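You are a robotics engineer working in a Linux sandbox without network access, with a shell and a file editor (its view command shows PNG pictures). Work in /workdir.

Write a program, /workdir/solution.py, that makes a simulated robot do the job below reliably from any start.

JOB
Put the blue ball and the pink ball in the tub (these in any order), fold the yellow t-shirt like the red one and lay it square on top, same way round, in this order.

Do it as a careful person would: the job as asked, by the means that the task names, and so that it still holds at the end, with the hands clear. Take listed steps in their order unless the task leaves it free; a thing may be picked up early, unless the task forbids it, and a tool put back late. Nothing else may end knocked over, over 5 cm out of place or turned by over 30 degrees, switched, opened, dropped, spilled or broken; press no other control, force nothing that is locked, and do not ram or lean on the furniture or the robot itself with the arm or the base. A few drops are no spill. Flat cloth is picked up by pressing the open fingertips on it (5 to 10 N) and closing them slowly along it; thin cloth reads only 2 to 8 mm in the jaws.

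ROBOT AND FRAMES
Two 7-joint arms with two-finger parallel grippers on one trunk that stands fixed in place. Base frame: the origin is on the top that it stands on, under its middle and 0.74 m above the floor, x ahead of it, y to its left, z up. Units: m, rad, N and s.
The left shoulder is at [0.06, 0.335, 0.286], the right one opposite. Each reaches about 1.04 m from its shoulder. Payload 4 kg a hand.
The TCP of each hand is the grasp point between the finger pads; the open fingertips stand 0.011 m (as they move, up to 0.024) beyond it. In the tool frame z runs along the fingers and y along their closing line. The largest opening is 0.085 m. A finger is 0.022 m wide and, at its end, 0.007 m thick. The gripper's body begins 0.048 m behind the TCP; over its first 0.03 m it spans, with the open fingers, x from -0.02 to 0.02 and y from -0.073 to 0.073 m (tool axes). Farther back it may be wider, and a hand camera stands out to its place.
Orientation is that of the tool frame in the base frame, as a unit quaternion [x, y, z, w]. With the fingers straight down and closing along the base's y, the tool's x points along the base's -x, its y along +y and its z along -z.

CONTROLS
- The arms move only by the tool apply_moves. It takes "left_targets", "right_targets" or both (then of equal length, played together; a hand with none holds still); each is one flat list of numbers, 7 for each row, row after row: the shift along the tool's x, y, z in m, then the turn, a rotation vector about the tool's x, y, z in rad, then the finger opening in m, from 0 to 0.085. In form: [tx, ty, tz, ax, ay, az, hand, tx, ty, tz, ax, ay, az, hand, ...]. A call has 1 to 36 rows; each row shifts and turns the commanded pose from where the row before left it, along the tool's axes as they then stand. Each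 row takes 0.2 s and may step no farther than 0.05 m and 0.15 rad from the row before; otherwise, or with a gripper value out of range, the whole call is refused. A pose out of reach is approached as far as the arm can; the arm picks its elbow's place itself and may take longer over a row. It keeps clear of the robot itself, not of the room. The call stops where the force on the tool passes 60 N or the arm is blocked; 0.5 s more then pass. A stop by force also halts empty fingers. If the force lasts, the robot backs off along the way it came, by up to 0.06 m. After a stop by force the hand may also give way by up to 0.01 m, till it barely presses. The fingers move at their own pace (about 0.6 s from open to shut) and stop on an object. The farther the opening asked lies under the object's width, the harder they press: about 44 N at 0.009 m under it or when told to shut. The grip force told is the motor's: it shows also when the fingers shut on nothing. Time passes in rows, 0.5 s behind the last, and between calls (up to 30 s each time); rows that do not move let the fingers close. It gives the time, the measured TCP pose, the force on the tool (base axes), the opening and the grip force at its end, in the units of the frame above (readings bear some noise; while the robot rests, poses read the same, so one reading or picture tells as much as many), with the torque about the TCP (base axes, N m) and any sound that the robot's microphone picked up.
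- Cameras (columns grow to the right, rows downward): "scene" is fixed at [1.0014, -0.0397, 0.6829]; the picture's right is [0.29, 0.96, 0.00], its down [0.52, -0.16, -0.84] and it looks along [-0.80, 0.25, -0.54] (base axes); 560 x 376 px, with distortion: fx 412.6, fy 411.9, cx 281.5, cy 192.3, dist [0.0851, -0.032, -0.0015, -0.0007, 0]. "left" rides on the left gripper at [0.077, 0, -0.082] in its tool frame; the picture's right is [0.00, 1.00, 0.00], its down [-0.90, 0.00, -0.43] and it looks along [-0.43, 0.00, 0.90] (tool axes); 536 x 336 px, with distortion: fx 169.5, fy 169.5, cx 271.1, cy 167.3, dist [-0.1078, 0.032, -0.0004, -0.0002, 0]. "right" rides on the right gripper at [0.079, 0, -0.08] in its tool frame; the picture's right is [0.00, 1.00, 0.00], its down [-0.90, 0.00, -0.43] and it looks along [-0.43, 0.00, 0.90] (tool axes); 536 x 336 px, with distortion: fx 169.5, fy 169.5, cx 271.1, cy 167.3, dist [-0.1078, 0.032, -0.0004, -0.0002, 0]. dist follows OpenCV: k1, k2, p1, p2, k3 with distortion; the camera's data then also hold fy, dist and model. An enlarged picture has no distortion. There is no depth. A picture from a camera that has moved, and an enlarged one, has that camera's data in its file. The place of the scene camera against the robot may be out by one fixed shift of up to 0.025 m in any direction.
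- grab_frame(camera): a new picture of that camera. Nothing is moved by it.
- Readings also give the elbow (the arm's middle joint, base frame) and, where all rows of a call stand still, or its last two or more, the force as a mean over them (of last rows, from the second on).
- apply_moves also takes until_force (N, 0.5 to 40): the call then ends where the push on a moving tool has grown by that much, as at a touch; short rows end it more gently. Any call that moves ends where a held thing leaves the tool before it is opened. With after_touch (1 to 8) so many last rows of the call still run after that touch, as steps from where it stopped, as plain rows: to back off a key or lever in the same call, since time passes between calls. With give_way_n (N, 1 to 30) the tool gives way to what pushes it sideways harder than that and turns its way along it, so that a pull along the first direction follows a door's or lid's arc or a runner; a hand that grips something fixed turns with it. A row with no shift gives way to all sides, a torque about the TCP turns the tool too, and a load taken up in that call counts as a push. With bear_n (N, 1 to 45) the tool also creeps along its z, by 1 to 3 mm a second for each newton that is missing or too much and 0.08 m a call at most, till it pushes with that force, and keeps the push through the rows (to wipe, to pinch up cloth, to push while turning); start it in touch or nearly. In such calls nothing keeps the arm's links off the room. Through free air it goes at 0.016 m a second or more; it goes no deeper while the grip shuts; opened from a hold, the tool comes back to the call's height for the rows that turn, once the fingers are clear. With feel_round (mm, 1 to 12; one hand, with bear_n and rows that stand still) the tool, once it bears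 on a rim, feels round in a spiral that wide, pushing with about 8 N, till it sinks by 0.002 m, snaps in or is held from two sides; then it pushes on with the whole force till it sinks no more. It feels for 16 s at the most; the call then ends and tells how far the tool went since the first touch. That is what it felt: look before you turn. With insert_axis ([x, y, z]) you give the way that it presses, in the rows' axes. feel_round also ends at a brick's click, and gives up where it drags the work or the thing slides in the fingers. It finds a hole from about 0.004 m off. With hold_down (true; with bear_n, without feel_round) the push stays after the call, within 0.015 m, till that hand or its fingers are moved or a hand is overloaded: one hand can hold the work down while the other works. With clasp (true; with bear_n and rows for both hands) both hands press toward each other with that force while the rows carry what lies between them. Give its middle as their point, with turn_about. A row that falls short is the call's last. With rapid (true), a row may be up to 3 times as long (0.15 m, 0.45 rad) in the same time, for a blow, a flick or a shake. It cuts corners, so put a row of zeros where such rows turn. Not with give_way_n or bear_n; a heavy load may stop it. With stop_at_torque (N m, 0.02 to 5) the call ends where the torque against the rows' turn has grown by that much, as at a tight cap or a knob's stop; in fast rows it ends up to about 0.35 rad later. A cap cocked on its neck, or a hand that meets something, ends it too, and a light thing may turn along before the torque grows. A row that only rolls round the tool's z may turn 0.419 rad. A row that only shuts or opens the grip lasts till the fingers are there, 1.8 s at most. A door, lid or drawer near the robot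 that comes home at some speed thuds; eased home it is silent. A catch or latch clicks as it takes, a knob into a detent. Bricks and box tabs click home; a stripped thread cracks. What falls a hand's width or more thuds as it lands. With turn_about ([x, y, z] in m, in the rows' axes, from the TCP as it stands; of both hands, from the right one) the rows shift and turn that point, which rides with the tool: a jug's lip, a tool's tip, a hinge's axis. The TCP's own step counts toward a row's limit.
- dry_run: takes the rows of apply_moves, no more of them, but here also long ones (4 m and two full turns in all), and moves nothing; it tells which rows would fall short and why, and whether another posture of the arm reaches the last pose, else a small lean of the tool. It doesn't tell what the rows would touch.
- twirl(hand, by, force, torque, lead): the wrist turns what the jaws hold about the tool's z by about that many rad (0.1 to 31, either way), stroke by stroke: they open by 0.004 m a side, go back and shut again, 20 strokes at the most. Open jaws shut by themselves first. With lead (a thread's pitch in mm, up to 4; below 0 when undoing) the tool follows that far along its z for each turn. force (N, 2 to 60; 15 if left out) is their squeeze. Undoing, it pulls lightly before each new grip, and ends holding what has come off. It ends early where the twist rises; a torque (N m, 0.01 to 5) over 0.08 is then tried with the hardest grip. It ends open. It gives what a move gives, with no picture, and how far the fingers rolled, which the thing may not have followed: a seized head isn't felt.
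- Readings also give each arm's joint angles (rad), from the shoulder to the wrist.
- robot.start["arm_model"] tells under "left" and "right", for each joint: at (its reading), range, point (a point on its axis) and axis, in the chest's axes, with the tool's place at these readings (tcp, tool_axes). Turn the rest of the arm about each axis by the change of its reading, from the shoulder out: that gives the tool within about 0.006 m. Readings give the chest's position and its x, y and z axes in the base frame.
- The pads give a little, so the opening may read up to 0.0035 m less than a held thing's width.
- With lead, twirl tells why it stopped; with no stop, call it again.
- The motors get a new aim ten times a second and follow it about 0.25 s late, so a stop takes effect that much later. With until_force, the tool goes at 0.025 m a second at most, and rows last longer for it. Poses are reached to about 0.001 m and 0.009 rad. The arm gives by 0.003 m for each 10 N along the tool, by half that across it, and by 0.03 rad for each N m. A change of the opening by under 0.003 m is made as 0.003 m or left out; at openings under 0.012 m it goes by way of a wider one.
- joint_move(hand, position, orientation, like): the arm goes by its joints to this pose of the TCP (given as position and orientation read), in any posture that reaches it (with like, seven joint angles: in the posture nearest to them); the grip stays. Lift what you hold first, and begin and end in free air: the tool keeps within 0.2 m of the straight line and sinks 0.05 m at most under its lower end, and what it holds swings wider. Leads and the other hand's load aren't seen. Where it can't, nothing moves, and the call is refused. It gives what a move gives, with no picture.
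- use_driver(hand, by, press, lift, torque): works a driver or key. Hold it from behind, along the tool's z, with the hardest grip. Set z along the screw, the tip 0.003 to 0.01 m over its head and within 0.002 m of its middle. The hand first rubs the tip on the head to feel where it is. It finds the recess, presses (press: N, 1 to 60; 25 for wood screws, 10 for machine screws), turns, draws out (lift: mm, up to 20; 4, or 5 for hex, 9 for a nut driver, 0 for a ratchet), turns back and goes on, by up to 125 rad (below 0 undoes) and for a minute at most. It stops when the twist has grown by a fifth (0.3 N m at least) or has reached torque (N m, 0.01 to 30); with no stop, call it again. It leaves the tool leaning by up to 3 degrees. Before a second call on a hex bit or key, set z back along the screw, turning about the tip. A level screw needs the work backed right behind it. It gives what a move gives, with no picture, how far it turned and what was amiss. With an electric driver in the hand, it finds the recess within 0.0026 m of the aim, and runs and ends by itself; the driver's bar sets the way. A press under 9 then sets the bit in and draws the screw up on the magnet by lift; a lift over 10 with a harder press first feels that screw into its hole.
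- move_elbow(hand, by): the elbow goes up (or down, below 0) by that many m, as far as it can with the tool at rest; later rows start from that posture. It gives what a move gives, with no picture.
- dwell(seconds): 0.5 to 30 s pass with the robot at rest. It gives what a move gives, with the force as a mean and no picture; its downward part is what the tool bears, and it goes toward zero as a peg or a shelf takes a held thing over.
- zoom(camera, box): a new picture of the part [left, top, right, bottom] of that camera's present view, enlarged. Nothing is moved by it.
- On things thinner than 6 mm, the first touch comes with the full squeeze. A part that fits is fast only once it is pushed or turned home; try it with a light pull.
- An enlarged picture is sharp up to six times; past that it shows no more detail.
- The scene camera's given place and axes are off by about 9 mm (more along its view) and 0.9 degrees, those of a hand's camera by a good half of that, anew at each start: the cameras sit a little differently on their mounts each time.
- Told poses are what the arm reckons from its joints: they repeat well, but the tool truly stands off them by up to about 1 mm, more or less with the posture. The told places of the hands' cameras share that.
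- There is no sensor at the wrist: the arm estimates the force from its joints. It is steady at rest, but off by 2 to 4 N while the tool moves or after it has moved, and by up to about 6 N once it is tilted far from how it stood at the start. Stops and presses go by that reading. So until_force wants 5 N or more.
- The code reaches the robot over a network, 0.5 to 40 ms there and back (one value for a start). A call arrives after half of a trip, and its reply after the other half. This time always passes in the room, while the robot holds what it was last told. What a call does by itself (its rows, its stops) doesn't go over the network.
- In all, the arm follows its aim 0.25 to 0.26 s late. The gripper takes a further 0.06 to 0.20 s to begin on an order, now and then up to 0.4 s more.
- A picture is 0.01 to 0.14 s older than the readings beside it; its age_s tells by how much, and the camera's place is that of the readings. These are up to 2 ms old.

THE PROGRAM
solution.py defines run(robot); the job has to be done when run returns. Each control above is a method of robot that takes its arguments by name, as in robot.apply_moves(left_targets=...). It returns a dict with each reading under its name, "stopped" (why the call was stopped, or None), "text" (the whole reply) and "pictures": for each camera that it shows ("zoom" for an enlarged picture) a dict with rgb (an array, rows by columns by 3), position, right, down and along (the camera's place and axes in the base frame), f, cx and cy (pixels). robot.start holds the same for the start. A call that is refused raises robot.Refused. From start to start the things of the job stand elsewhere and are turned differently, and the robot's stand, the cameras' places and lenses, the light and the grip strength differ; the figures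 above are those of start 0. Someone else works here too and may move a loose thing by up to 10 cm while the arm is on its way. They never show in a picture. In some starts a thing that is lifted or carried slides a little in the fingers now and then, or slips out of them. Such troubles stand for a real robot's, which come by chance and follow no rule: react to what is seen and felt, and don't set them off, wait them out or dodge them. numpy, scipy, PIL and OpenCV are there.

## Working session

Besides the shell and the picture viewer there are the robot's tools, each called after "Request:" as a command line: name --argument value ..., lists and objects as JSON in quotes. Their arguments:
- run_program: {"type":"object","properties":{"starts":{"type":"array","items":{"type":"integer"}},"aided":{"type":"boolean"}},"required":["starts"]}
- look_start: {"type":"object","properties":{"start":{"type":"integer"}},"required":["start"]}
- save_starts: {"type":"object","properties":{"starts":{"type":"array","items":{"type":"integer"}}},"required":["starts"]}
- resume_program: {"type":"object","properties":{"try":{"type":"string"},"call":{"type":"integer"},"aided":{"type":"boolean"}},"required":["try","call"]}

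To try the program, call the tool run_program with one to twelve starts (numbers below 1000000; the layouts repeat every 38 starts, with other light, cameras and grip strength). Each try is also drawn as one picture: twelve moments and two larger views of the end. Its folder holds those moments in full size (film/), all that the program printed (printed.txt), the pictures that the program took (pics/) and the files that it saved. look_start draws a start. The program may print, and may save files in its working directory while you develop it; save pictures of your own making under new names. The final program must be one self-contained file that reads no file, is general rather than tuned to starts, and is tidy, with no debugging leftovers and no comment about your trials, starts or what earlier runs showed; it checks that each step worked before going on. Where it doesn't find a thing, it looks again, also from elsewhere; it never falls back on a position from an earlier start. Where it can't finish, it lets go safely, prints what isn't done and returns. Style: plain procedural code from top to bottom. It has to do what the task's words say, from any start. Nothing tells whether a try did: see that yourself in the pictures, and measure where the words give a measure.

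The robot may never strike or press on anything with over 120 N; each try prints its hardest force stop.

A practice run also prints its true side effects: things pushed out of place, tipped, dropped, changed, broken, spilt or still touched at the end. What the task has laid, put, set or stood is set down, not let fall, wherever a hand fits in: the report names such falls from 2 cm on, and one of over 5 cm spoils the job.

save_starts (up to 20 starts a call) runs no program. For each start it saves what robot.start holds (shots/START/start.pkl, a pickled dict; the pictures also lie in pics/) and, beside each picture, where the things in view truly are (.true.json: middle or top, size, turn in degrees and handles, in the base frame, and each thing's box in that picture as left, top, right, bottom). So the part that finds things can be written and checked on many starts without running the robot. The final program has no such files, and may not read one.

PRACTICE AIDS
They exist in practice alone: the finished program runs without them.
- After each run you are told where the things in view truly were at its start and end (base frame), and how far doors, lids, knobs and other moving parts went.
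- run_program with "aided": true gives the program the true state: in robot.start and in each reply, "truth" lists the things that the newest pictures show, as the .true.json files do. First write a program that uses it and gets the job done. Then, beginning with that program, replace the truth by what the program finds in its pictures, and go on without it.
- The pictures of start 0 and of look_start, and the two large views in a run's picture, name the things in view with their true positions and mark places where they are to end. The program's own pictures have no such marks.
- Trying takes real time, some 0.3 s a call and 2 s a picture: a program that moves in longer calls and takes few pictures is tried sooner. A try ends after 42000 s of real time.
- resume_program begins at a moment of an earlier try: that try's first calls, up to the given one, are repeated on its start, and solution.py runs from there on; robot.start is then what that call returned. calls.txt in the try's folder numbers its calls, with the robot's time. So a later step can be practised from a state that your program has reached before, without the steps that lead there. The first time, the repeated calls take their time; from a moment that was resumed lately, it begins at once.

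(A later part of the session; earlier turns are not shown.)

```bash
cd /workdir/dev; cat cloth.py
```

```text
# ---------------------------------------------------------------- spreading the shirt
# Which way a sleeve is likely to lie after each kind of move.

SLEEVE_SIDE = {'lay': [-1, -0.3], 'unroll': [1, -0.15], 'shake': [1, 0], 'second shake': [0, 1]}


def middle():
    """The middle of the free part of the table."""
    return np.array([min(S['edge'] - 0.125, 0.28), -0.02])


def see_shirt():
    hand = 'left' if holds_cloth('right') else 'right'
    place = np.array([S['edge'] / 2 + 0.03, 0.03 if hand == 'left' else 0])
    for turn, shift in ((0, 0), (25, 0.12), (-25, -0.15)):
        found = find_shirt(view(place + [0, shift], 0.39, turn, hand))
        shirt() #DEV
        if found is not None:
            return found
    return None


def calibrate(hand, place):
    """Find by how much a hand's camera is off: the shirt's print seems to move when the camera is turned round above it."""
    turns = outward(hand, place) + np.array([75, -75]) * (1 if hand == 'right' else -1)
    shirts = [find_shirt(view(place, 0.24, turn, hand)) for turn in turns]
    if all(shirt is not None and area(shirt['print']) > 0.003 for shirt in shirts):
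        first, second = (shirt['print'].mean(0) for shirt in shirts)
        offset = np.linalg.solve(np.stack([unit(turns + a) @ [1, -1] for a in (0, 90)], 1), first - second)
        log('CAL', hand, np.round(first, 4), np.round(second, 4), np.round(offset, 4), [round(area(shirt['print']), 4) for shirt in shirts]) #DEV
        if size(offset) < 0.025:
            S['offset'][hand] = offset


def on_table(place):
    return np.array([min(place[0], S['edge'] - 0.022), place[1]])


def let_go(hands=HANDS):
    """Lower what the hands hold on to the table, open them and lift them off."""
    empty = [hand for hand in hands if S[hand][6] == 0 and not holds_cloth(hand)]
    if empty:
        move(**{hand: [raised(hand), aside(hand)] for hand in empty})
    hands = [hand for hand in hands if holds_cloth(hand)]
    if any(S[hand][2] > 0.1 for hand in hands):
        shift = middle() - np.mean([S[hand][:2] for hand in hands], 0)
        move(**{hand: pose(S[hand][:2] + shift, 0.06) for hand in hands})
    if hands:
        back = max(np.mean([S[hand][0] for hand in hands]) - S['edge'] + 0.05, 0)
        move(**{hand: [pose([S[hand][0] - back], 0.008), pose(grip=0.04), pose(), pose(z=0.11)] for hand in hands}, step=[0.03, 1, 1, 0.04])


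def corner_spot(shirt, hand, cost, depth=0.016):
    """Where and which way to pinch the best corner that a hand can reach."""
    flaw, inward = corners(shirt['outline'])
    spots = shirt['outline'] + depth * inward
    cost = np.minimum(flaw, 6) + cost + 100 * np.isinf(flaw) + 200 * np.maximum(spots[:, 0] - S['edge'] + 0.025, 0)
    for _ in range(8):
        i = cost.argmin()
        if pinch_poses({hand: (on_table(spots[i]), nearest(heading(inward[i]), outward(hand, spots[i]), 180))})[1] < 12:
            break
        cost[size(spots - spots[i]) < 0.04] += 100
    return on_table(spots[i]), heading(inward[i])


def draw_out(shirt, cost):
    """Lift the shirt by one corner till it hangs free, and lay it down drawn out long. The right hand keeps hold."""
    let_go()
    place, inward = corner_spot(shirt, 'right', cost, 0.013)
    log('ACT', f"D{np.round(place * 100).astype(int)}") #DEV
    start, end = np.array([0.21, 0.12]), np.array([np.interp(S['edge'], [0.33, 0.46], [0.255, 0.42]), -0.32])
    twist = nearest(heading(end - start) + 70 - inward, 0)
    if not pinch({'right': (place, nearest(inward, 45 - twist / 2, 180))}, 0.03):
        return
    yaw = np.clip(S['right'][3] + twist, -75, 145)
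    way = [pose(z=0.25), pose(start, 0.53, yaw), pose(), pose(start + 0.25 * (end - start), 0.36), pose(start + 0.8 * (end - start), 0.12), pose(end, 0.07)]
    if not move(right=way, rows=[1, 1, 4, 1, 1, 1]):
        let_go()


def pair_heading():
    return nearest(heading(S['left'][:2] - S['right'][:2]), 90)


def carry(way, span, **options):
    """Move both hands, a span apart, through waypoints (their middle, their height, the heading from right to left)."""
    start, ways = pair_heading(), {hand: [] for hand in HANDS}
    marks = np.array([[*(S['left'][:3] + S['right'][:3]) / 2, start]] + [[*place, z, turn] for place, z, turn in way])
    parts = np.maximum(np.ceil(abs(np.diff(marks[:, 3])) / 20), 1)
    for x, y, z, turn in np.transpose([np.interp(np.arange(1, parts.sum() + 1), np.r_[0, np.cumsum(parts)], column) for column in marks.T]):
        for hand, side in zip(HANDS, (1, -1)):
            place = [x, y] + side * span / 2 * unit(turn)
            ways[hand].append(pose(place, z, np.clip(S[hand][3] + turn - start, *outward(hand, place) + np.array([-150, 150]))))
    return move(**ways, **options) and all(holds_cloth(hand) for hand in HANDS)


def share_out(places, up):
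    """Give two places on the hem to the hands. Also gives the heading between the hands that will bring the collar to the right."""
    choices = []
    for left, right in (places, places[::-1]):
        start = nearest(heading(left - right), 90)
        final = 180 * (nearest(up - start, 0) > 0)
        spots = {hand: (place, nearest(up + 90, (outward(hand, place) + outward(hand, middle()) - final + start) / 2, 180))
                 for hand, place in zip(HANDS, (left, right))}
        choices.append((pinch_poses(spots)[1] + ((start - 90) / 60) ** 2 + (abs(start - final) > 135), spots, final))
    return min(choices, key=lambda choice: choice[0])[1:]


def shake_out(spots):
    """Pinch with the hands that are free, hang the shirt between both hands and lay it down towards the robot. The right hand keeps hold."""
    log('ACT', *(f"{hand[0]}{np.round(place * 100).astype(int)}" for hand, (place, _) in spots.items())) #DEV
    done = pinch({hand: (place, nearest(inward, outward(hand, place), 180)) for hand, (place, inward) in spots.items()}, 0.035)
    if done:
        span = np.interp(size(S['left'][:3] - S['right'][:3]), [0.22, 0.3, 0.39], [0.25, 0.315, 0.43])
        front, here = min(S['edge'] - 0.02, 0.43), (S['left'][:2] + S['right'][:2]) / 2
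        way = [([front, 0], 0.44, 90)] * 2 + [([front - 0.02, 0], 0.33, 90), ([front - 0.14, 0], 0.22, 90), ([max(front - 0.29, 0.15), 0], 0.05, 90)]
        done = carry([(here, 0.16, pair_heading())] + way, span, step=0.04)
    let_go(['left'] if done else HANDS)


def unroll(shirt, box):
    """Shake out a shirt that is folded or rolled lengthwise by one of its long sides, so that a sleeve drops out."""
    way, choices = nearest(box[2], 90, 180), []
    u, v = in_frame(shirt['outline'], box, way).T
    for side in (1, -1) if box[0] > 0.235 else (-1,):
        places = [on_table(shirt['outline'][(side * v - (abs(u - at) > 0.02)).argmax()] - side * 0.013 * unit(way + 90)) for at in (0.14, -0.14)]
        choices.append({hand: (place, nearest(way, outward(hand, place), 180)) for hand, place in zip(HANDS, places)})
    let_go()
    shake_out(min(choices, key=lambda spots: max(pinch_poses(spots)[1], 15)))


def lay_from_hem(hem):
    """Hang the shirt from the corners of its hem and draw it flat along the table, collar to the right and the same side up."""
    across, up = (hem[0] - hem[1]) / size(hem[0] - hem[1]), heading(hem[0] - hem[1]) + 90
    places = [on_table(corner - side * 0.02 * across + 0.02 * unit(up)) for corner, side in zip(hem, (1, -1))]
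    let_go()
    spots, turn = share_out(places, up)
    if pinch(spots):
        start, x = pair_heading(), np.clip(S['edge'] - 0.11, 0.25, 0.28)
        span, here, hang = np.clip(0.272, *size(places[0] - places[1]) + np.array([0, 0.03])), np.mean(places, 0), np.array([x + 0.01, -0.2])
        way = [(here + 0.06 * unit(up), 0.14, start), ((here + hang) / 2 + 0.04 * unit(up), 0.36, (2 * start + turn) / 3)] + [(hang, 0.46, turn)] * 4
        if carry(way, span):
            carry([([x + 0.01, -0.17], 0.4, turn), ([x + 0.005, 0.02], 0.16, turn), ([x, 0.13], 0.05, turn), ([x, 0.19], 0.02, turn)], span, step=0.035)
    let_go()


def extents(along, across, stations):
    """Where a patch begins and ends along one direction, at stations across it."""
    return np.transpose([[cut.min(initial=0), cut.max(initial=0)] for cut in (along[abs(across - at) < 0.004] for at in stations)])


def collar_tips(patch):
    """The two tips of the collar of a patch that is given along and across the shirt."""
    hull = cv2.convexHull(patch.astype(np.float32))[:, 0]
    across = patch[patch[:, 0] < patch[:, 0].min() + 0.035, 1].mean()
    return max(np.stack([hull, np.roll(hull, 1, 0)], 1), key=lambda ends: min(across - ends[0, 1], ends[1, 1] - across))


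def gauge(shirt, first=-0.11, far_side=0.0):
    """Measure a shirt that lies front up, collar to the right. Its print marks the middle, and its sides the way to the hem."""
    if shirt is None or area(shirt['print']) < 0.003:
        return None
    way = 90
    for _ in range(3):
        g = {'frame': (shirt['print'].mean(0), way), 'across': np.linspace(-0.09, 0.09, 13)}
        u, v = in_frame(shirt['patch'], *g['frame']).T
        g['top'], g['hem'] = extents(u, v, g['across'])
        g['neck'] = collar_tips(np.c_[u, v])[:, 1].mean()
        g['along'] = np.linspace(first, np.median(g['hem']) - 0.03, 12)
        g['far'], g['near'] = extents(v, u, g['along'])
        side = g['near'] + far_side * (g['far'] - g['near'])
        way += np.clip(np.degrees(np.median((side[6:] - side[:6]) / (g['along'][6] - g['along'][0] + 1e-9))), -15, 15)
    log('GAUGE', np.round(g['frame'][0], 3), round(g['frame'][1]), 'neck', round(g['neck'] * 1000), *(f"{k} {' '.join(map(str, abs(np.round(g[k][::2] * 1000).astype(int))))} |" for k in ('hem', 'top', 'near', 'far'))) #DEV
    return g


def lies_flat(shirt, slack):
    """Whether the shirt lies open and front up, with its collar to the right. Its far side may hang over the table's edge."""
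    g = gauge(shirt, 0.0)
    if g is None or abs(g['frame'][1] - 90) > 15 or g['frame'][0][0] > S['edge'] - 0.025:
        return False
    on_top = g['frame'][0][0] - g['across'] < S['edge'] - 0.025
    overhang = from_frame(np.c_[g['along'], g['far']], *g['frame'])[:, 0] > S['edge'] - 0.012
    flaws = [0.188 - g['hem'][on_top].min(), 0.145 + g['top'][on_top].max(), 0.18 + np.median(g['top'][on_top]),
             0.14 - g['near'].min(), 0.152 - np.median(g['near']), 0.138 + g['far'][~overhang].max(initial=-1)]
    log('FLAT', np.round(flaws, 3).tolist()) #DEV
    return max(flaws) < slack


def spread_shirt():
    """Work the shirt flat, front up. Held by a sleeve, its farthest corner is one of the hem. Hung between these two, the other sleeve hangs
    lowest. Hung between both sleeves, it shows its hem. If it then comes to lie face down, all that is done again from the other sleeve."""
    last, lays = None, 0
    for _ in range(S.get('tries', 32)):
        shirt = see_shirt()
        if shirt is None:
            move(right=raised('right', 0.2))
            let_go()
            shirt = find(find_shirt, middle())
        if shirt is None or last == 'lay' and lies_flat(shirt, 0.008 * (lays - 1)):
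            return shirt
        outline, box, held = shirt['outline'], box_round(shirt['patch']), holds_cloth('right')
        hem = find_hem(shirt, 0.25 if last in ('second shake', 'lay') else 0.16)
        rolled = last == 'shake' and area(shirt['patch']) < 0.9 * open_area() if held else last != 'lay' and box[3] > max(0.35, 1.6 * box[4])
        if hem is not None and (last != 'lay' or lays < 3 and area(shirt['print']) > 0.001):
            last, lays = 'lay', lays + 1 if last == 'lay' else 1
            lay_from_hem(hem)
        elif rolled and abs(unit(box[2])[1]) > 0.7:
            last = 'unroll'
            unroll(shirt, box)
        elif held and last == 'draw':
            last = 'shake'
            shake_out({'left': corner_spot(shirt, 'left', -100 * size(outline - S['right'][:2]))})
        elif held and last == 'shake' and outline[outline[:, 0].argmax(), 1] > -0.01:
            last = 'second shake'
            shake_out({'left': corner_spot(shirt, 'left', -100 * outline[:, 0])})
        else:
            draw_out(shirt, -100 * outline @ SLEEVE_SIDE.get(last, [0, 0]))
            last = 'draw'
    let_go()
    return None


# ---------------------------------------------------------------- folding
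# The ways of the hands are lists of (distance, height).

SHOULDER_WIDTH, HEM_WIDTH = 0.184, 0.168
TUCK = [(0.03, 0.06), (0.09, 0.125), (0.15, 0.14), (0.15, 0.14), (0.07, 0.052), (0.015, 0.022), (0.005, 0.012)]
PAGE = [(-0.29, 0.06), (-0.22, 0.08), (-0.14, 0.09), (-0.075, 0.125), (-0.03, 0.168), (0.005, 0.187), (0.05, 0.155), (0.07, 0.11), (0.08, 0.062)]


def release(way):
    """Open both hands a little and stroke the pinched cloth flat as they leave."""
    return move(**{hand: [pose(grip=0.025), pose(), pose(S[hand][:2] + 0.035 * way, S[hand][2] + 0.002), pose(z=S[hand][2] + 0.09)] for hand in HANDS},
                step=[1, 1, 0.02, 0.045])


def tuck(g, at_hem, at_shoulder, side):
    """Lift one side along its fold line, and set it down so that the flap and the sleeve trail in underneath. The near side also draws the shirt off the table's edge."""
    way = g['frame'][1]
    places = {'left': from_frame([np.interp(at_hem, g['across'], g['hem']) - 0.02, at_hem], *g['frame']),
              'right': from_frame([np.interp(at_shoulder, g['across'], g['top']) + 0.03, at_shoulder], *g['frame'])}
    if not pinch({hand: (place, nearest(way, outward(hand, place), 180)) for hand, place in places.items()}):
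        return False
    inward, draw = unit(way - 90 * side), max(g['frame'][0][0] + 0.105 - S['edge'], 0) * (side > 0)
    steps = np.array(S.get('tuck', TUCK)) - np.outer([0, 0, 0, 0, 0, 0.4, 1], [draw, 0])
    ways = {hand: [pose(places[hand] + apart * unit(way) + a * inward, z) for a, z in steps] for hand, apart in zip(HANDS, (0.004, -0.004))}
    return move(**ways, step=0.03, rows=[1, 1, 1, 2, 1, 1, 1]) and all(holds_cloth(hand) for hand in HANDS) and release(-inward)


def fold_sides(shirt):
    """Tuck both sides under, evenly about the collar. Gives the measures of the strip."""
    g, line = gauge(shirt, 0.0), SHOULDER_WIDTH / 2 - 0.005
    if not tuck(g, np.median(g['near'][-3:]) - 0.167 + HEM_WIDTH / 2, np.interp(g['neck'], [-0.015, 0.015, 0.03, 0.04], [-0.015, 0.015, 0.015, -0.01]) + line, 1) or (g := gauge(see_shirt())) is None:
        return None
    if not tuck(g, np.median(g['near'][-4:]) - HEM_WIDTH + 0.012, np.clip(g['neck'], -0.025, 0.025) - line, -1):
        return None
    return gauge(see_shirt(), far_side=0.5)


def pinch_strip(g, at, near_hand, inset, yaws, width):
    """Pinch the strip near both its sides. Gives the place between the hands and their span."""
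    far, near = (np.interp(at, g['along'], g[side]) for side in ('far', 'near'))
    places = {hand: from_frame([at, near - inset if hand == near_hand else far + inset], *g['frame']) for hand in HANDS}
    if not pinch({hand: (places[hand], g['frame'][1] - 90 + yaw) for hand, yaw in zip(HANDS, yaws)}, width, 0.002):
        return None, None
    return (places['left'] + places['right']) / 2, size(places['left'] - places['right']) + 0.004


def make_room(g):
    """Draw the strip away by its shoulders, to make room for the pile at its hem."""
    here, span = pinch_strip(g, np.interp([-0.06, 0.06], g['across'], g['top']).mean() + 0.027, 'left', 0.02, (55, -15), 0.03)
    end = np.minimum(station() - [0, 0.54], S['edge'] - 0.088)
    return here is not None and carry([(here - [0, 0.03], 0.04, 180), (end + [0, 0.03], 0.04, 180), (end, 0.014, 180)], span, step=0.03) and release(unit(-90))


def fold_onto_pile(g, pile):
    """Draw the middle of the strip over the pile. The pile stops the hem, so the lower half turns over like a page, and the upper half follows."""
    here, span = pinch_strip(g, S.get('fold', 0.03), 'right', 0.014, (0, 180), 0.036)
    if here is None:
        return False
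    along, first = unit(pile[2]), max(in_frame(here, pile, pile[2])[0] + 0.01, -0.33)
    return carry([(pile[:2] + a * along, z, pile[2] - 90) for a, z in [(first, 0.02)] + S.get('page', PAGE)], span, step=0.03) and release(along)


def is_strip(g, slack):
    """Whether both sides are tucked under, straight and evenly about the collar."""
    if g is None:
        return False
    width, centre = g['near'] - g['far'], (g['near'] + g['far']) / 2
    flaws = [0.157 - np.median(width[:6]), 0.14 - np.sort(width)[1], width.max() - 0.202, abs(centre).max() - 0.022, abs(g['neck'] - centre[0]) - 0.016,
             0.205 - g['hem'][3:-3].min(), g['top'][3:-3].max() + 0.15]
    log('STRIP', np.round(flaws, 3).tolist()) #DEV
    return max(flaws) < slack


def gauge_packet(pile):
    """Measure the folded shirt along and across the pile: its sides, its fold, the tips of its collar and its shoulders."""
    seen = chart(view(pile, 0.26), 0.052)
    found = outlines(seen['yellow'] | seen['blue'], 0.005)
    if not found:
        return None
    patch = in_frame(MAP[filled(found[0])], pile, pile[2])
    tips = collar_tips(patch)
    frame = tips.mean(0), heading(tips[1] - tips[0]) - 90
    sides = extents(*in_frame(patch, *frame).T[::-1], [0.026])[:, 0]
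    p = {'tips': tips, 'shoulders': from_frame(np.c_[[0.024, 0.024], np.clip(sides + [0.02, -0.02], [-0.085, 0.05], [-0.05, 0.085])], *frame),
         'fold': extents(*patch.T, np.linspace(-0.06, 0.06, 5))[1]}
    p['far'], p['near'] = extents(*patch.T[::-1], np.linspace(-0.07, 0.09, 9))
    log('PACK', *(f"{k} {' '.join(map(str, np.round(p[k].ravel() * 1000).astype(int)))} |" for k in p), np.round(packet_shift(p), 3), is_neat(p)); report() #DEV
    return p


def packet_shift(p):
    """How far the shoulders should go to lie over the lower half and the pile."""
    upper, middle = p['shoulders'][:, 1].mean(), (p['far'] + p['near']) / 2
    lower = 2 * middle[1:3].mean() - 0.7 * upper - 0.3 * middle[-2:].mean()
    goal = 0.7 * lower + 0.3 * (upper - p['tips'][:, 1].mean())
    return np.array([-np.clip((p['fold'].mean() + p['tips'][:, 0].mean()) / 1.6, 0, 0.025), np.clip(goal, -0.013, 0.013) - upper])


def is_neat(p):
    if p is None:
        return False
    edges = np.r_[abs(p['far'][1:] + 0.089), abs(p['near'][1:] - 0.089), abs(p['fold'] - 0.11), abs(p['tips'][:, 0] + 0.114)]
    ragged = max(np.median(p['far']) - p['far'].min(), p['near'].max() - np.median(p['near']))
    return edges.max() < 0.023 and ragged < 0.013 and abs(p['tips'][:, 1].mean()) < 0.022 and 0.205 < p['fold'].mean() - p['tips'][:, 0].mean() < 0.255


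def pinch_shoulders(p, pile):
    far, near = from_frame(np.maximum(p['shoulders'], [-0.088, -1]), pile, pile[2])
    done = pinch({'left': (far, pile[2] - 90), 'right': (near, pile[2] + 90)}, 0.028, 0, PILE_HEIGHT)
    return ((far + near) / 2, size(far - near) + 0.003) if done else (None, None)


def square_up(p, pile):
    """Lift the upper half by its shoulders and lay it down straight."""
    here, span = pinch_shoulders(p, pile)
    if here is None:
        return False
    (along, across), start = packet_shift(p), pair_heading()
    turn = start - np.degrees(across / 0.19)
    way = [([0.005, 0], 0.09, start), ([0.003, across], 0.09, turn), ([along + 0.002, across], 0.054, turn)]
    return carry([(from_frame(shift, here, pile[2]), z, turn) for shift, z, turn in way], span, step=0.015) and release(-0.7 * unit(pile[2]))


def clear_pile(pile):
    """Draw the shirt off the pile, and slide the pile out of the way of another go."""
    for _ in range(4):
        yellow = MAP[chart(view(pile, 0.26), PILE_HEIGHT + 0.01)['yellow']]
        yellow = yellow[(abs(in_frame(yellow, pile, pile[2])) < [0.09, 0.06]).all(1)]
        if area(yellow) < 0.0005:
            break
        place = yellow[size(yellow - from_frame([-0.06, 0], pile, pile[2])).argmin()]
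        if pinch({'right': (place, 0)}, 0.04, 0, PILE_HEIGHT):
            move(right=[pose(z=0.2), pose(middle(), 0.3), pose([middle()[0] - 0.02, -0.27], 0.1)], step=0.035)
        let_go()
    pile = see_pile(pile)
    if pile is not None and pile[5] == PILE_HEIGHT:
        slide_pile([pile[:3], [pile[0], 0.26, pile[2]], [lane(), min(S['home'][1], 0.6), S['home'][2]]])
```

```bash
cd /workdir/dev; cat devlib.py sm.sh sp.py collect.py ds.py pack.py; cat /tmp/dev.py /tmp/b.py
```

```text
import time, pickle, os
def log(*a):
    with open('log.txt', 'a') as f: print(*a, file=f)

def note(part):
    r = S['reply']; n = len(next(iter(part.values())))
    full = {h: part.get(h, np.tile(S[h], (n, 1))) for h in HANDS}
    st = strain(full)
    log(f"[t={r['time']:.1f} n={n-1} real {time.time()-S.get('t0', time.time()):.0f}s strain {st.max():.3f}@{np.unravel_index(st.argmax(), st.shape)[1]}]", r['stopped'] or '')
    S['t0'] = time.time()
    for h, P in part.items():
        m = measured(h, P[-1, 3])
        log(f"     {h[0].upper()} {np.round(P[-1,:3],3).tolist()} yaw {P[-1,3]:.0f} lean {np.round(P[-1,4:6]).tolist()} err {np.round((m-P[-1,:6])[:3]*1000).tolist()} w={r[h+'_grip_width']} F={r[h+'_wrist_force']} q7={np.degrees(r[h+'_joint angles'][6])*(1 if h=='right' else -1):.0f} elb {np.round(r[h+'_elbow']-arm(h,P[-1:])[0][0,8],2).tolist()} j {np.round(r[h+'_joint angles'][:3],1).tolist()}")
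    extra = [l for l in r['text'].split('\n') if not l.startswith(('time', 'left_', 'right_', 'chest', 'left joints', 'right joints'))]
    if extra: log('   ', extra)

def variant(n, tag):
    for k in range(999):
        try:
            os.makedirs(f'/workdir/dev/lock/{tag}_{k}'); print('VARIANT', k % n); log('VARIANT', k % n); return k % n
        except FileExistsError: pass

def truth(name, r=None):
    return [t for t in (r or S['robot'].start)['truth'] if t['name'] == name and 'centre' in t][0]

def shirt(r=None):
    try: t = truth('yellow t-shirt', r or S['seen'])
    except (IndexError, KeyError): log('SHIRT not seen'); return
    log('SHIRT', t['centre'], t['own_corners'], 'neck', t['neck'], 'open', t['lies_open'], 'top', t['top_z'])
    return t

def overview(c, r=0.27, h='right', z=0.45, yaw=None):
    c = np.array([c[0], c[1], 0.0]); s = 1 if h == 'right' else -1
    move(**{h: viewpoint(c + [0, -0.05 * s, z], c, 90 * s if yaw is None else yaw)})
    p = photo(h); shirt()
    return enlarged(h, p, [c + [r, r, 0], c - [r, r, 0]])

def pair(c, z, ang, d):
    """left and right poses of a two-hand hold; ang is the heading from right to left"""
    return np.r_[np.array(c) + unit(ang) * d / 2, z], np.r_[np.array(c) - unit(ang) * d / 2, z]


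def top(c, h='right', z=0.0, r=(0.2, 0.3), yaw=0):
    move(**{h: [pose(z=max(S[h][2], z + 0.1)), viewpoint([c[0] + 0.05, c[1], 0.42], [c[0] - 0.06, c[1], z], yaw)]})
    p = photo(h); shirt()
    return enlarged(h, p, [[c[0] + r[0], c[1] + r[1], z], [c[0] - r[0], c[1] - r[1], z]])


def pile_truth():
    for t in S['seen'].get('truth', []):
        if t['name'] == 'folded red t-shirt': S['red'] = t; log('RED', t['centre'], t['yaw'])
        if t['name'] == 'folded green t-shirt': log('GREEN', t['centre'], t['yaw'])

def report():
    pile_truth(); t = shirt(); log('PIC', S['zooms'])
    if t and 'red' in S:
        r = S['red']; o = np.array(r['centre'][:2]); a = r['yaw'] - 90
        f = lambda p: np.round(np.r_[in_frame(np.array(p[:2]), o, a), p[2]] * 1000).astype(int).tolist()
        log('REL box', [f(c)[:2] for c in t['corners']], 'top', t['top_z'])
        log('REL centre', f(t['centre']), 'corners', [f(c) for c in t['own_corners']], 'neck', f(t['neck']))

def side(c):
    enlarged('scene', photo('scene'), [[c[0] + d, c[1] + e, z] for d in (-0.12, 0.12) for e in (-0.15, 0.15) for z in (0, 0.1)])
def stage(name, ok=None):
    log('STAGE', name, ok, round(S['reply']['time'])); print(name, ok, round(S['reply']['time']), end='; ')
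    return ok
#!/bin/bash
# short summary of runs
for d in $(for p in "$@"; do ls -d /workdir/runs/${p}*; done); do echo "== $(basename $d)"; grep -E "^(STAGE|PILE|RED|GREEN|HEM|PACK|VARIANT)|stopped|REFUSED|^\[t.*\] \S" $d/log.txt | sed -E 's/, 0\.0(42|6|31|1)\]/]/; s/STAGE //' | cut -c1-130 | tr '\n' ';' | sed 's/, /,/g'; echo; done
"""sp.py RUN [nth spread]: compact list of the true shirt states while spreading (cm)"""
import sys,re,glob,numpy as np
for d in sorted(glob.glob('/workdir/runs/%s'%sys.argv[1].replace('_','_start'))):
    t=open(d+'/log.txt').read(); parts=t.split('STAGE spread')[:-1] or [t]
    for n in (map(int,sys.argv[2:]) if sys.argv[2:] else range(len(parts))):
        if n>=len(parts): continue
        print('==',d[14:],n,end='')
        for l in parts[n].split('STAGE')[-1].split('\n'):
            if l.startswith('SHIRT ['):
                c=np.array(eval(re.search(r'(\[\[.*\]\])',l)[1])); k=eval(re.search(r'neck (\[.*?\])',l)[1]); f=lambda p:'%d,%d'%(round(p[0]*100),round(p[1]*100))+('v' if p[2]<-0.01 else '')
                print('\nH',f(c[0]),f(c[1]),'S',f(c[2]),f(c[3]),'N',f(k),'o',l.split('open ')[1].split()[0][1:],end=' ')
            elif l.startswith('HEM'): print('hem',l.split()[1],end=' ')
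            elif l.startswith('GAUGE'): print('P',end=' ')
            elif l.startswith('ACT'): print(l[4:],end=' ')
            elif 'stopped in' in l and l[0]=='[': print('!'+l.split('):')[-1][:22],end=' ')
            elif 'SHORT' in l: print('short',end=' ')
        print()
"""collect.py RUNGLOB: store the shirt looks with their truth in data/"""
import sys,glob,re,os,pickle; sys.path.insert(0,'/workdir/dev'); sys.path.insert(0,'/workdir')
from top import loadpic, topview
from solution import *
for d in sorted(sum((glob.glob('/workdir/runs/%s*'%a) for a in sys.argv[1:]),[])):
    t=open(d+'/log.txt').read(); e=re.search(r'STAGE edge ([\d.]+)',t)
    if not e: continue
    S['edge']=edge=float(e[1]); L=t.split('\n')
    T=[(l,L[i+1]) for i,l in enumerate(L[:-1]) if l.startswith('SHIRT') and not L[i+1].startswith(('REL','PIC'))]
    P=[(f,loadpic(f)) for f in sorted(glob.glob(d+'/pics/*zoom.png'))]
    P=[(f,p) for f,p in P if p['right'][1]<-0.99 and abs(p['position'][1]-0.015)<0.028 and p['position'][2]<0.6]
    print(d[14:],len(T),len(P))
    for (l,nxt),(f,p) in zip(T,P):
        s=find_shirt(p)
        if s is None or '[[' not in l: break
        pickle.dump(dict(shirt=s,edge=edge,corners=np.array(eval(re.search(r'(\[\[.*\]\])',l)[1])),neck=eval(re.search(r'neck (\[.*?\])',l)[1]),open=float(l.split('open ')[1].split()[0]),held=p['position'][1]>0.015,
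             im=topview(p,0,0.52,-0.36,0.3,0.002,0.006)),open(f"/workdir/data/{d[14:].replace('start','')}_{os.path.basename(f)[:3]}.pkl",'wb'))
"""ds.py COLS RUN:lo-hi ...: stored shirt looks with true hem corners (red), armpits (blue) and neck (white)"""
import sys,glob,pickle,os,cv2; sys.path.insert(0,'/workdir/dev')
from montage import montage
ims=[];L=[]
for a in sys.argv[2:]:
    run,rng=a.split(':'); lo,hi=map(int,rng.split('-'))
    for f in sorted(glob.glob(f'/workdir/data/{run}_*.pkl'))[lo:hi+1]:
        d=pickle.load(open(f,'rb')); im=d['im'].copy()
        for p,c in zip([*d['corners'],d['neck']],[(0,0,255)]*2+[(255,0,0)]*2+[(255,255,255)]): cv2.circle(im,(int((p[1]+.36)/.002),int(p[0]/.002)),3,c,-1)
        ims.append(cv2.resize(im[5:235,40:],None,fx=.75,fy=.75,interpolation=cv2.INTER_AREA)); L.append(os.path.basename(f)[4:-4])
montage(ims,'/workdir/view/a.png',int(sys.argv[1]),1,L)
"""top views of the last pile looks in the true frame of the red shirt, and a look from the scene camera"""
import sys,glob,re,os; sys.path.insert(0,'/workdir/dev')
from top import *
def packview(f, c, yaw, z, r=0.0008, R=0.16):
    pic=loadpic(f); a=np.arange(-R,R,r); U,V=np.meshgrid(a,a,indexing='ij'); e1=unit(yaw-90); e2=unit(yaw)
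    P=np.dstack([c[0]+U*e1[0]+V*e2[0], c[1]+U*e1[1]+V*e2[1], np.full_like(U,z)])
    uv=project(pic,P).astype(np.float32); im=cv2.remap(pic['rgb'],uv[...,0],uv[...,1],cv2.INTER_LINEAR)[...,::-1].copy()
    y=(im[...,0]<0.47*im[...,1])&(im[...,1]>0.6*im[...,2])&(im[...,2]>60); y=cv2.morphologyEx(y.astype(np.uint8),cv2.MORPH_OPEN,np.ones((3,3)))>0
    if 0: print('  seen extents along',np.round([U[y].min(),U[y].max()],3),'across',np.round([V[y].min(),V[y].max()],3))
    px=lambda u,v:(int((v+R)/r),int((u+R)/r))
    cv2.rectangle(im,px(-0.1145,-0.0945),px(0.1145,0.0945),(255,0,0),1)
    cv2.rectangle(im,px(-0.1395,-0.1195),px(0.1395,0.1195),(0,0,255),1)
    return im
if __name__=='__main__':
    ims=[]; L=[]
    for d in sorted(sum((glob.glob('/workdir/runs/%s*'%p) for p in sys.argv[1].split(',')),[])):
        t=open(d+'/log.txt').read(); R=re.findall(r'RED (\[.*?\]) ([-\d.]+)\n(?:GREEN.*\n)?SHIRT.*\nPIC (\d+)\n(REL.*\nREL.*)',t)
        zs=sorted(glob.glob(d+'/pics/*zoom.png')); hand=lambda f: json.load(open(f[:-4]+'.json'))['position'][0]<0.8
        for f,c,y,rel in [(zs[int(n)],c,y,rel) for c,y,n,rel in R]:
            print(d[23:],rel.split('\n')[1][4:].replace(', ',',')); ims.append(packview(f,eval(c),float(y),0.058)); L.append(d[14:])
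        for f in [f for f in zs if not hand(f)][-1:]:
            im=cv2.imread(f); s=400/min(im.shape[:2]); im=cv2.resize(im,None,fx=s,fy=s); y,x=(np.array(im.shape[:2])-400)//2; ims.append(im[y:y+400,x:x+400]); L.append('')
    montage([cv2.resize(i,None,fx=0.55,fy=0.55,interpolation=cv2.INTER_AREA) for i in ims],'/workdir/view/a.png',int((sys.argv+[4])[2]),1,L)
GOES = 2
S['tries'] = 13
GOES = 3
S['tries'] = 16
_is_strip = is_strip
def is_strip(g, slack):
    return _is_strip(g, slack) and (slack > 0 or S["edge"] < 0.35)
```

```bash
cd /workdir; grep -nE "^(STAGE|PACK|STRIP|FLAT|PILE|RED|REL)|stopped" runs/057_start37/log.txt | cut -c1-220 | sed -n 1,120p
```

```text
45:STAGE balls True 60
46:STAGE edge 0.42 60
141:FLAT [0.008, -0.036, -0.01, -0.019, -0.009, -0.862]
162:FLAT [0.036, -0.038, -0.012, -0.022, -0.012, -0.862]
193:FLAT [0.05, 0.011, -0.042, -0.048, -0.055, -0.862]
335:FLAT [-0.016, -0.041, -0.015, -0.015, -0.011, -0.862]
336:STAGE spread True 441
391:STRIP [-0.006, -0.018, -0.032, -0.02, -0.015, -0.025, -0.04]
392:STAGE strip False 520
493:FLAT [-0.016, -0.041, -0.016, -0.02, -0.01, -0.862]
494:STAGE spread True 641
539:STRIP [-0.01, -0.018, -0.031, -0.018, -0.015, -0.035, -0.042]
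540:STAGE strip True 688
553:STAGE room True 700
572:PILE [0.044, 0.509, 3.814, 0.205, 0.172, 0.042]
573:RED [0.044, 0.51, 0.031] 92.0
611:PILE [0.293, 0.527, 2.49, 0.205, 0.172, 0.042]
612:RED [0.292, 0.53, 0.031] 92.0
624:PILE [0.285, 0.211, 90.0, 0.204, 0.168, 0.042]
625:RED [0.286, 0.21, 0.031] 178.0
627:STAGE bring True 781
638:STRIP [-0.01, -0.02, -0.032, -0.015, -0.015, -0.037, -0.028]
648:STAGE page True 810
655:PACK tips -125 -11 -107 85 | shoulders -103 -25 -82 90 | fold 95 95 93 91 101 | far -81 -91 -87 -85 -83 -81 -79 -77 -79 | near 109 105 101 97 95 93 87 85 87 | [-0.    -0.041] False
656:RED [0.286, 0.21, 0.031] 178.0
660:REL box [[102, -81], [103, 94], [-91, 117], [-117, -44]] top 0.081
661:REL centre [4, 7, 55] corners [[-75, -23, 51], [-81, -9, 52], [-30, -27, 50], [-39, 31, 54]] neck [-115, 33, 40]
671:STAGE square False 834
674:[t=843.7 n=7 real 18s strain 0.000@0] stopped in row 3 (left hand): the force on the tool passed its limit at 73 N (the readings are from after the stop); the commanded pose is now the measured one
676:    ['stops so far: 1, the hardest at 73 N', 'stopped in row 3 (left hand): the force on the tool passed its limit at 73 N (the readings are from after the stop); the commanded pose is now the measured one']
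681:PACK tips -117 -47 -111 65 | shoulders -94 -59 -87 58 | fold 87 109 115 115 117 | far -87 -91 -93 -91 -91 -91 -95 -99 -77 | near 69 65 63 61 61 65 69 69 59 | [-0.    -0.012] False
682:RED [0.266, 0.228, 0.031] 170.0
686:REL box [[90, -116], [64, 58], [-137, 34], [-124, -115]] top 0.082
687:REL centre [-19, -41, 52] corners [[-93, -67, 51], [-98, -52, 51], [-47, -70, 50], [-67, -21, 54]] neck [-126, -46, 17]
704:STAGE square True 862
713:PACK tips -119 -45 -115 55 | shoulders -96 -61 -91 54 | fold 83 109 115 113 115 | far -91 -91 -91 -93 -93 -95 -97 -103 -37 | near 63 61 57 55 59 63 65 65 59 | [-0.   -0.01] False
714:RED [0.266, 0.227, 0.031] 170.0
718:REL box [[86, -120], [60, 54], [-139, 23], [-129, -115]] top 0.08
719:REL centre [-23, -45, 51] corners [[-96, -69, 50], [-100, -52, 51], [-49, -74, 50], [-72, -24, 54]] neck [-128, -46, 13]
720:STAGE neat False 872
740:PILE [0.267, 0.226, 80.538, 0.206, 0.171, 0.042]
741:RED [0.266, 0.227, 0.031] 170.0
1057:FLAT [-0.016, -0.041, -0.014, -0.021, -0.011, -0.862]
1058:STAGE spread True 1225
1116:STRIP [-0.013, -0.028, -0.024, -0.016, -0.012, -0.026, -0.038]
1117:STAGE strip True 1274
1137:STAGE room True 1289
1141:PILE [0.283, 0.52, 10.62, 0.205, 0.172, 0.042]
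1142:RED [0.283, 0.521, 0.031] 99.0
1158:PILE [0.264, 0.23, 80.538, 0.206, 0.171, 0.042]
1159:RED [0.265, 0.23, 0.031] 168.0
1176:PILE [0.281, 0.216, 85.236, 0.205, 0.171, 0.042]
1177:RED [0.281, 0.217, 0.031] 173.0
1179:STAGE bring True 1326
1190:STRIP [-0.018, -0.033, -0.019, -0.017, -0.016, -0.032, -0.027]
1202:STAGE page False 1349
1203:STAGE neat False 1349
1225:PILE [0.28, 0.217, 85.236, 0.205, 0.171, 0.042]
1226:RED [0.281, 0.217, 0.031] 173.0
1246:PILE [0.287, 0.169, 9.462, 0.205, 0.173, 0.042]
1247:RED [0.288, 0.166, 0.031] 98.0
1274:PILE [0.304, 0.526, -1.848, 0.204, 0.173, 0.042]
1275:RED [0.306, 0.527, 0.031] 87.0
1295:PILE [0.038, 0.522, 2.603, 0.204, 0.171, 0.042]
1296:RED [0.036, 0.521, 0.031] 91.0
1321:STAGE back True 1462
1332:RED [0.036, 0.521, 0.031] 91.0
1336:REL box [[388, -92], [204, -123], [138, -462], [309, -485]] top 0.033
1337:REL centre [255, -296, 9] corners [[333, -85, 2], [256, -112, 1], [182, -400, 1], [224, -392, 12]] neck [219, -480, 2]
```

```bash
cd /workdir; sed -n '630,680p;1186,1202p' runs/057_start37/log.txt | cut -c1-200 | sed -E 's/ q7.*//'; python dev/pack.py 057_start37 4
```

```text
     R [0.342, -0.339, 0.231] yaw -15 lean [-0.0, 2.0] err [-0.0, -0.0, -1.0] w=0.0253 F=[0.0, -0.1, -1.2]
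   JOINT left [-0.26, -0.05, 0.0, 1.86, -0.0, 1.31, 0.26] [-0.162, -0.047, 0.094, 1.859, 0.002, 1.319, 0.253] None
   ELBOW left 0.12 0.15 -> [0.01 0.01] 4.4 s [ 1.2 -0.3  1.2]
[t=791.2 n=11 real 4s strain 0.000@0] 
     L [0.36, 0.435, 0.286] yaw 0 lean [0.0, 0.0] err [-0.0, 0.0, -0.0] w=0.0401 F=[0.4, -2.1, 1.7]
     R [0.177, 0.0, 0.366] yaw 0 lean [8.0, 0.0] err [-0.0, -2.0, -1.0] w=0.0851 F=[-1.6, 0.0, -0.9]
SHIRT [0.299, -0.158, 0.009] [[0.305, 0.062, 0.002], [0.289, 0.062, 0.002], [0.316, -0.248, 0.002], [0.288, -0.277, 0.005]] neck [0.289, -0.348, 0.002] open 0.47 top 0.03
GAUGE [ 0.304 -0.169] 88 neck 4 hem 0 244 243 244 245 245 150 | top 0 186 181 179 182 195 178 | near 87 88 90 91 87 84 | far 79 79 80 78 75 77 |
STRIP [-0.01, -0.02, -0.032, -0.015, -0.015, -0.037, -0.028]
[t=800.3 n=35 real 21s strain 0.001@18] 
     L [0.37, -0.142, 0.003] yaw 13 lean [-20.0, -4.0] err [1.0, -0.0, 2.0] w=0.0021 F=[-2.0, -1.4, 5.6]
     R [0.229, -0.136, 0.001] yaw 163 lean [-10.0, 3.0] err [1.0, -1.0, 4.0] w=0.004 F=[-0.1, -0.6, 11.3]
[t=806.5 n=24 real 71s strain 0.001@18] 
     L [0.357, 0.291, 0.062] yaw 15 lean [-4.0, -5.0] err [-0.0, 0.0, -0.0] w=0.0021 F=[-0.7, -2.2, 1.7]
     R [0.213, 0.291, 0.062] yaw 165 lean [-13.0, 13.0] err [-0.0, -1.0, 0.0] w=0.0036 F=[1.3, 1.9, 1.6]
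[t=810.2 n=6 real 36s strain 0.000@24] 
     L [0.357, 0.326, 0.152] yaw 15 lean [-6.0, -7.0] err [1.0, -0.0, 0.0] w=0.0249 F=[-0.1, -1.7, 1.1]
     R [0.213, 0.326, 0.152] yaw 165 lean [-19.0, 15.0] err [-0.0, -1.0, -1.0] w=0.0249 F=[-1.6, -0.2, -0.1]
STAGE page True 810
[t=818.5 n=36 real 6s strain 0.000@25] 
     L [0.299, 0.277, 0.244] yaw 9 lean [4.0, -0.0] err [0.0, 0.0, 1.0] w=0.0511 F=[1.0, -2.4, 2.2]
     R [0.36, -0.33, 0.286] yaw 0 lean [0.0, 0.0] err [-1.0, -1.0, -1.0] w=0.0395 F=[-0.1, 0.6, -0.8]
[t=820.1 n=5 real 1s strain 0.000@0] 
     L [0.222, 0.211, 0.366] yaw 0 lean [8.0, 0.0] err [1.0, 0.0, 0.0] w=0.0851 F=[0.2, -3.1, 3.1]
     R [0.36, -0.33, 0.286] yaw 0 lean [0.0, 0.0] err [-1.0, -2.0, -1.0] w=0.0395 F=[-0.1, 0.6, -0.8]
PACK tips -125 -11 -107 85 | shoulders -103 -25 -82 90 | fold 95 95 93 91 101 | far -81 -91 -87 -85 -83 -81 -79 -77 -79 | near 109 105 101 97 95 93 87 85 87 | [-0.    -0.041] False
RED [0.286, 0.21, 0.031] 178.0
GREEN [0.285, 0.199, 0.01] 175.0
SHIRT [0.279, 0.214, 0.055] [[0.306, 0.134, 0.051], [0.292, 0.129, 0.052], [0.312, 0.179, 0.05], [0.254, 0.172, 0.054]] neck [0.249, 0.096, 0.04] open 0.28 top 0.081
PIC 42
REL box [[102, -81], [103, 94], [-91, 117], [-117, -44]] top 0.081
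REL centre [4, 7, 55] corners [[-75, -23, 51], [-81, -9, 52], [-30, -27, 50], [-39, 31, 54]] neck [-115, 33, 40]
[t=824.9 n=12 real 5s strain 0.000@0] 
     L [0.254, 0.179, 0.284] yaw 0 lean [2.0, -1.0] err [0.0, -0.0, 0.0] w=0.064 F=[0.2, -4.1, 3.9]
     R [0.299, -0.162, 0.233] yaw 66 lean [3.0, 1.0] err [0.0, -1.0, 0.0] w=0.0369 F=[-0.3, -0.7, -1.2]
[t=830.9 n=25 real 27s strain 0.002@38] 
     L [0.31, 0.123, 0.043] yaw 0 lean [0.0, 0.0] err [2.0, 0.0, 4.0] w=0.0025 F=[0.2, 1.0, 14.6]
     R [0.195, 0.129, 0.045] yaw 180 lean [10.0, -0.0] err [-0.0, -1.0, 1.0] w=0.0015 F=[0.7, 0.6, 3.0]
[t=834.2 n=10 real 42s strain 0.000@0] 
     L [0.352, 0.138, 0.054] yaw 12 lean [-1.0, -1.0] err [1.0, 1.0, 0.0] w=0.0025 F=[-0.8, -4.5, 4.3]
     R [0.235, 0.119, 0.054] yaw 192 lean [6.0, 0.0] err [-0.0, -1.0, 0.0] w=0.0011 F=[-0.6, -0.7, -2.0]
STAGE square False 834
[t=842.5 n=36 real 90s strain 0.000@32] 
     R [0.36, -0.33, 0.286] yaw 0 lean [0.0, 0.0] err [-0.0, -2.0, -0.0] w=0.0391 F=[-0.8, -0.9, -2.2]
[t=843.7 n=7 real 18s strain 0.000@0] stopped in row 3 (left hand): the force on the tool passed its limit at 73 N (the readings are from after the stop); the commanded pose is now the measured one
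     L [0.352, 0.138, 0.11] yaw 12 lean [-0.0, -0.0] err [16.0, -9.0, -66.0] w=0.0029 F=[0.2, -3.9, 2.1]
    ['stops so far: 1, the hardest at 73 N', 'stopped in row 3 (left hand): the force on the tool passed its limit at 73 N (the readings are from after the stop); the commanded pose is now the measure
   SHORT
[t=846.5 n=11 real 14s strain 0.000@0] 
     L [0.222, 0.211, 0.366] yaw 0 lean [8.0, 0.0] err [-1.0, 1.0, -0.0] w=0.0851 F=[-0.5, -2.6, 2.6]
    ['stops so far: 1, the hardest at 73 N']
     R [0.177, 0.0, 0.366] yaw 0 lean [8.0, 0.0] err [-1.0, -1.0, 0.0] w=0.0847 F=[-1.1, -0.8, 0.3]
    ['stops so far: 1, the hardest at 73 N']
SHIRT [0.301, -0.165, 0.008] [[0.357, 0.055, 0.002], [0.305, 0.058, 0.003], [0.238, -0.277, 0.001], [0.279, -0.265, 0.012]] neck [0.285, -0.353, 0.003] open 0.5 top 0.032
GAUGE [ 0.3   -0.177] 84 neck -5 hem 243 242 241 238 239 238 207 | top 174 187 179 179 183 189 0 | near 82 84 87 89 85 86 | far 91 90 94 94 95 93 |
STRIP [-0.018, -0.033, -0.019, -0.017, -0.016, -0.032, -0.027]
[t=1336.2 n=12 real 4s strain 0.000@0] 
     L [0.369, 0.203, 0.213] yaw 4 lean [-4.0, -1.0] err [-1.0, -1.0, -1.0] w=0.0401 F=[-0.6, -3.0, 2.3]
     R [0.197, -0.055, 0.261] yaw 63 lean [1.0, 1.0] err [1.0, -0.0, 1.0] w=0.0659 F=[-1.2, 0.0, -1.7]
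    ['stops so far: 1, the hardest at 73 N']
[t=1341.5 n=23 real 12s strain 0.001@18] 
     L [0.382, -0.154, 0.003] yaw 9 lean [-20.0, -3.0] err [1.0, -1.0, 1.0] w=0.0 F=[-2.7, -2.9, 3.2]
     R [0.229, -0.14, 0.001] yaw 159 lean [-9.0, 4.0] err [2.0, -0.0, 5.0] w=0.0051 F=[-2.0, -0.3, 11.5]
    ['stops so far: 1, the hardest at 73 N']
[t=1349.0 n=9 real 78s strain 0.001@18] 
     L [0.382, -0.154, 0.001] yaw 9 lean [-20.0, -3.0] err [2.0, -1.0, 4.0] w=0.0 F=[-0.4, -1.3, 6.6]
    ['stops so far: 1, the hardest at 73 N']
STAGE page False 1349
37 centre [4,7,55] corners [[-75,-23,51],[-81,-9,52],[-30,-27,50],[-39,31,54]] neck [-115,33,40]
37 centre [-19,-41,52] corners [[-93,-67,51],[-98,-52,51],[-47,-70,50],[-67,-21,54]] neck [-126,-46,17]
37 centre [-23,-45,51] corners [[-96,-69,50],[-100,-52,51],[-49,-74,50],[-72,-24,54]] neck [-128,-46,13]
37 centre [255,-296,9] corners [[333,-85,2],[256,-112,1],[182,-400,1],[224,-392,12]] neck [219,-480,2]
```

View /workdir/view/a.png

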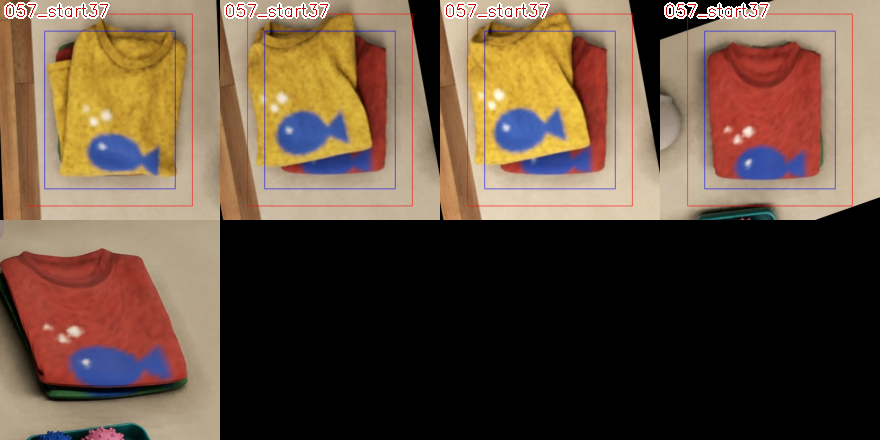

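```bash
cd /workdir; ls data | grep -c ^057; [ $(ls data | grep -c ^057) -eq 0 ] && python dev/collect.py 057; python dev/sp.py '057_37' 0 | sed -E 's/ S .* o / o /; s/hem //'; python dev/sp.py '057_2' 0 | sed -E 's/ S .* o / o /; s/hem //'; grep -E "^(FLAT|GAUGE)" runs/057_start2/log.txt | head -8;  grep -E "^(FLAT|GAUGE)" runs/057_start37/log.txt | head -4
```

```text
118
== 057_start37 0
H 33,-24 31,-22 o .22 1.00/0.034 D[ 37 -24] 
H 28,-5 36,9 o .44 0.33/0.063 l[35  7] 
H 30,4 18,23 o .54 0.17/0.073 l[32 11] 
H 35,-14 34,16 o .57 0.09/0.079 
H 43,21 16,22 o .79 P 0.12/0.119 
H 44,19 17,20 o .7 P 0.17/0.105 
H 42,-2v 43,18v o .75 P 0.30/0.109 D[13 -3] 
H 26,-1 33,7 o .38 1.00/0.057 l[32  5] 
H 31,10 14,20 o .45 1.00/0.060 l[32  6] 
H 16,20 29,18 o .52 0.38/0.065 D[15 18] 
H 36,-32 26,-16 o .31 1.00/0.047 l[23  4] 
H 14,-22 22,-6 o .58 0.21/0.080 D[ 39 -12] 
H 23,-10 22,10 o .47 0.42/0.068 l[23  8] 
H 22,4 14,22 o .53 0.18/0.071 l[37  9] 
H 37,-15 34,15 o .59 0.10/0.081 
H 43,22 12,22 o .85 P 
== 057_start2 0
H 26,-7 22,-6 o .23 1.00/0.032 D[27 -5] 
H 27,-1 29,12 o .36 0.43/0.053 l[29 10] 
H 11,5 15,23 o .39 0.27/0.054 l[27 10] 
H 27,-15 26,14 o .45 0.09/0.063 
H 33,22v 10,21 o .65 P 0.10/0.090 
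H 34,21v 16,19 o .55 P 0.19/0.076 
H 26,19v 26,30v o .28 
H 26,19v 26,30v o .28 
H 26,19v 26,30v o .28 
GAUGE [0.245 0.04 ] 88 neck -15 hem 0 197 189 184 177 174 171 | top 0 190 183 186 199 190 181 | near 161 162 163 164 163 162 | far 77 76 77 76 73 78 |
FLAT [0.017, -0.036, -0.005, -0.02, -0.01, -0.862]
GAUGE [0.264 0.048] 85 neck 66 hem 0 150 176 167 165 166 159 | top 0 171 178 168 155 168 155 | near 163 161 162 162 162 164 | far 50 56 56 53 53 66 |
FLAT [0.029, -0.01, 0.017, -0.02, -0.01, -0.862]
GAUGE [0.28  0.042] 93 neck -1 hem 180 181 181 182 182 181 185 | top 181 201 192 188 193 199 184 | near 162 161 161 162 161 159 | far 149 154 157 161 162 159 |
FLAT [0.008, -0.036, -0.01, -0.019, -0.009, -0.862]
GAUGE [0.302 0.056] 95 neck -4 hem 152 153 153 154 157 161 162 | top 183 202 192 189 196 198 187 | near 164 163 164 164 163 163 | far 125 129 127 133 147 149 |
FLAT [0.036, -0.038, -0.012, -0.022, -0.012, -0.862]
```

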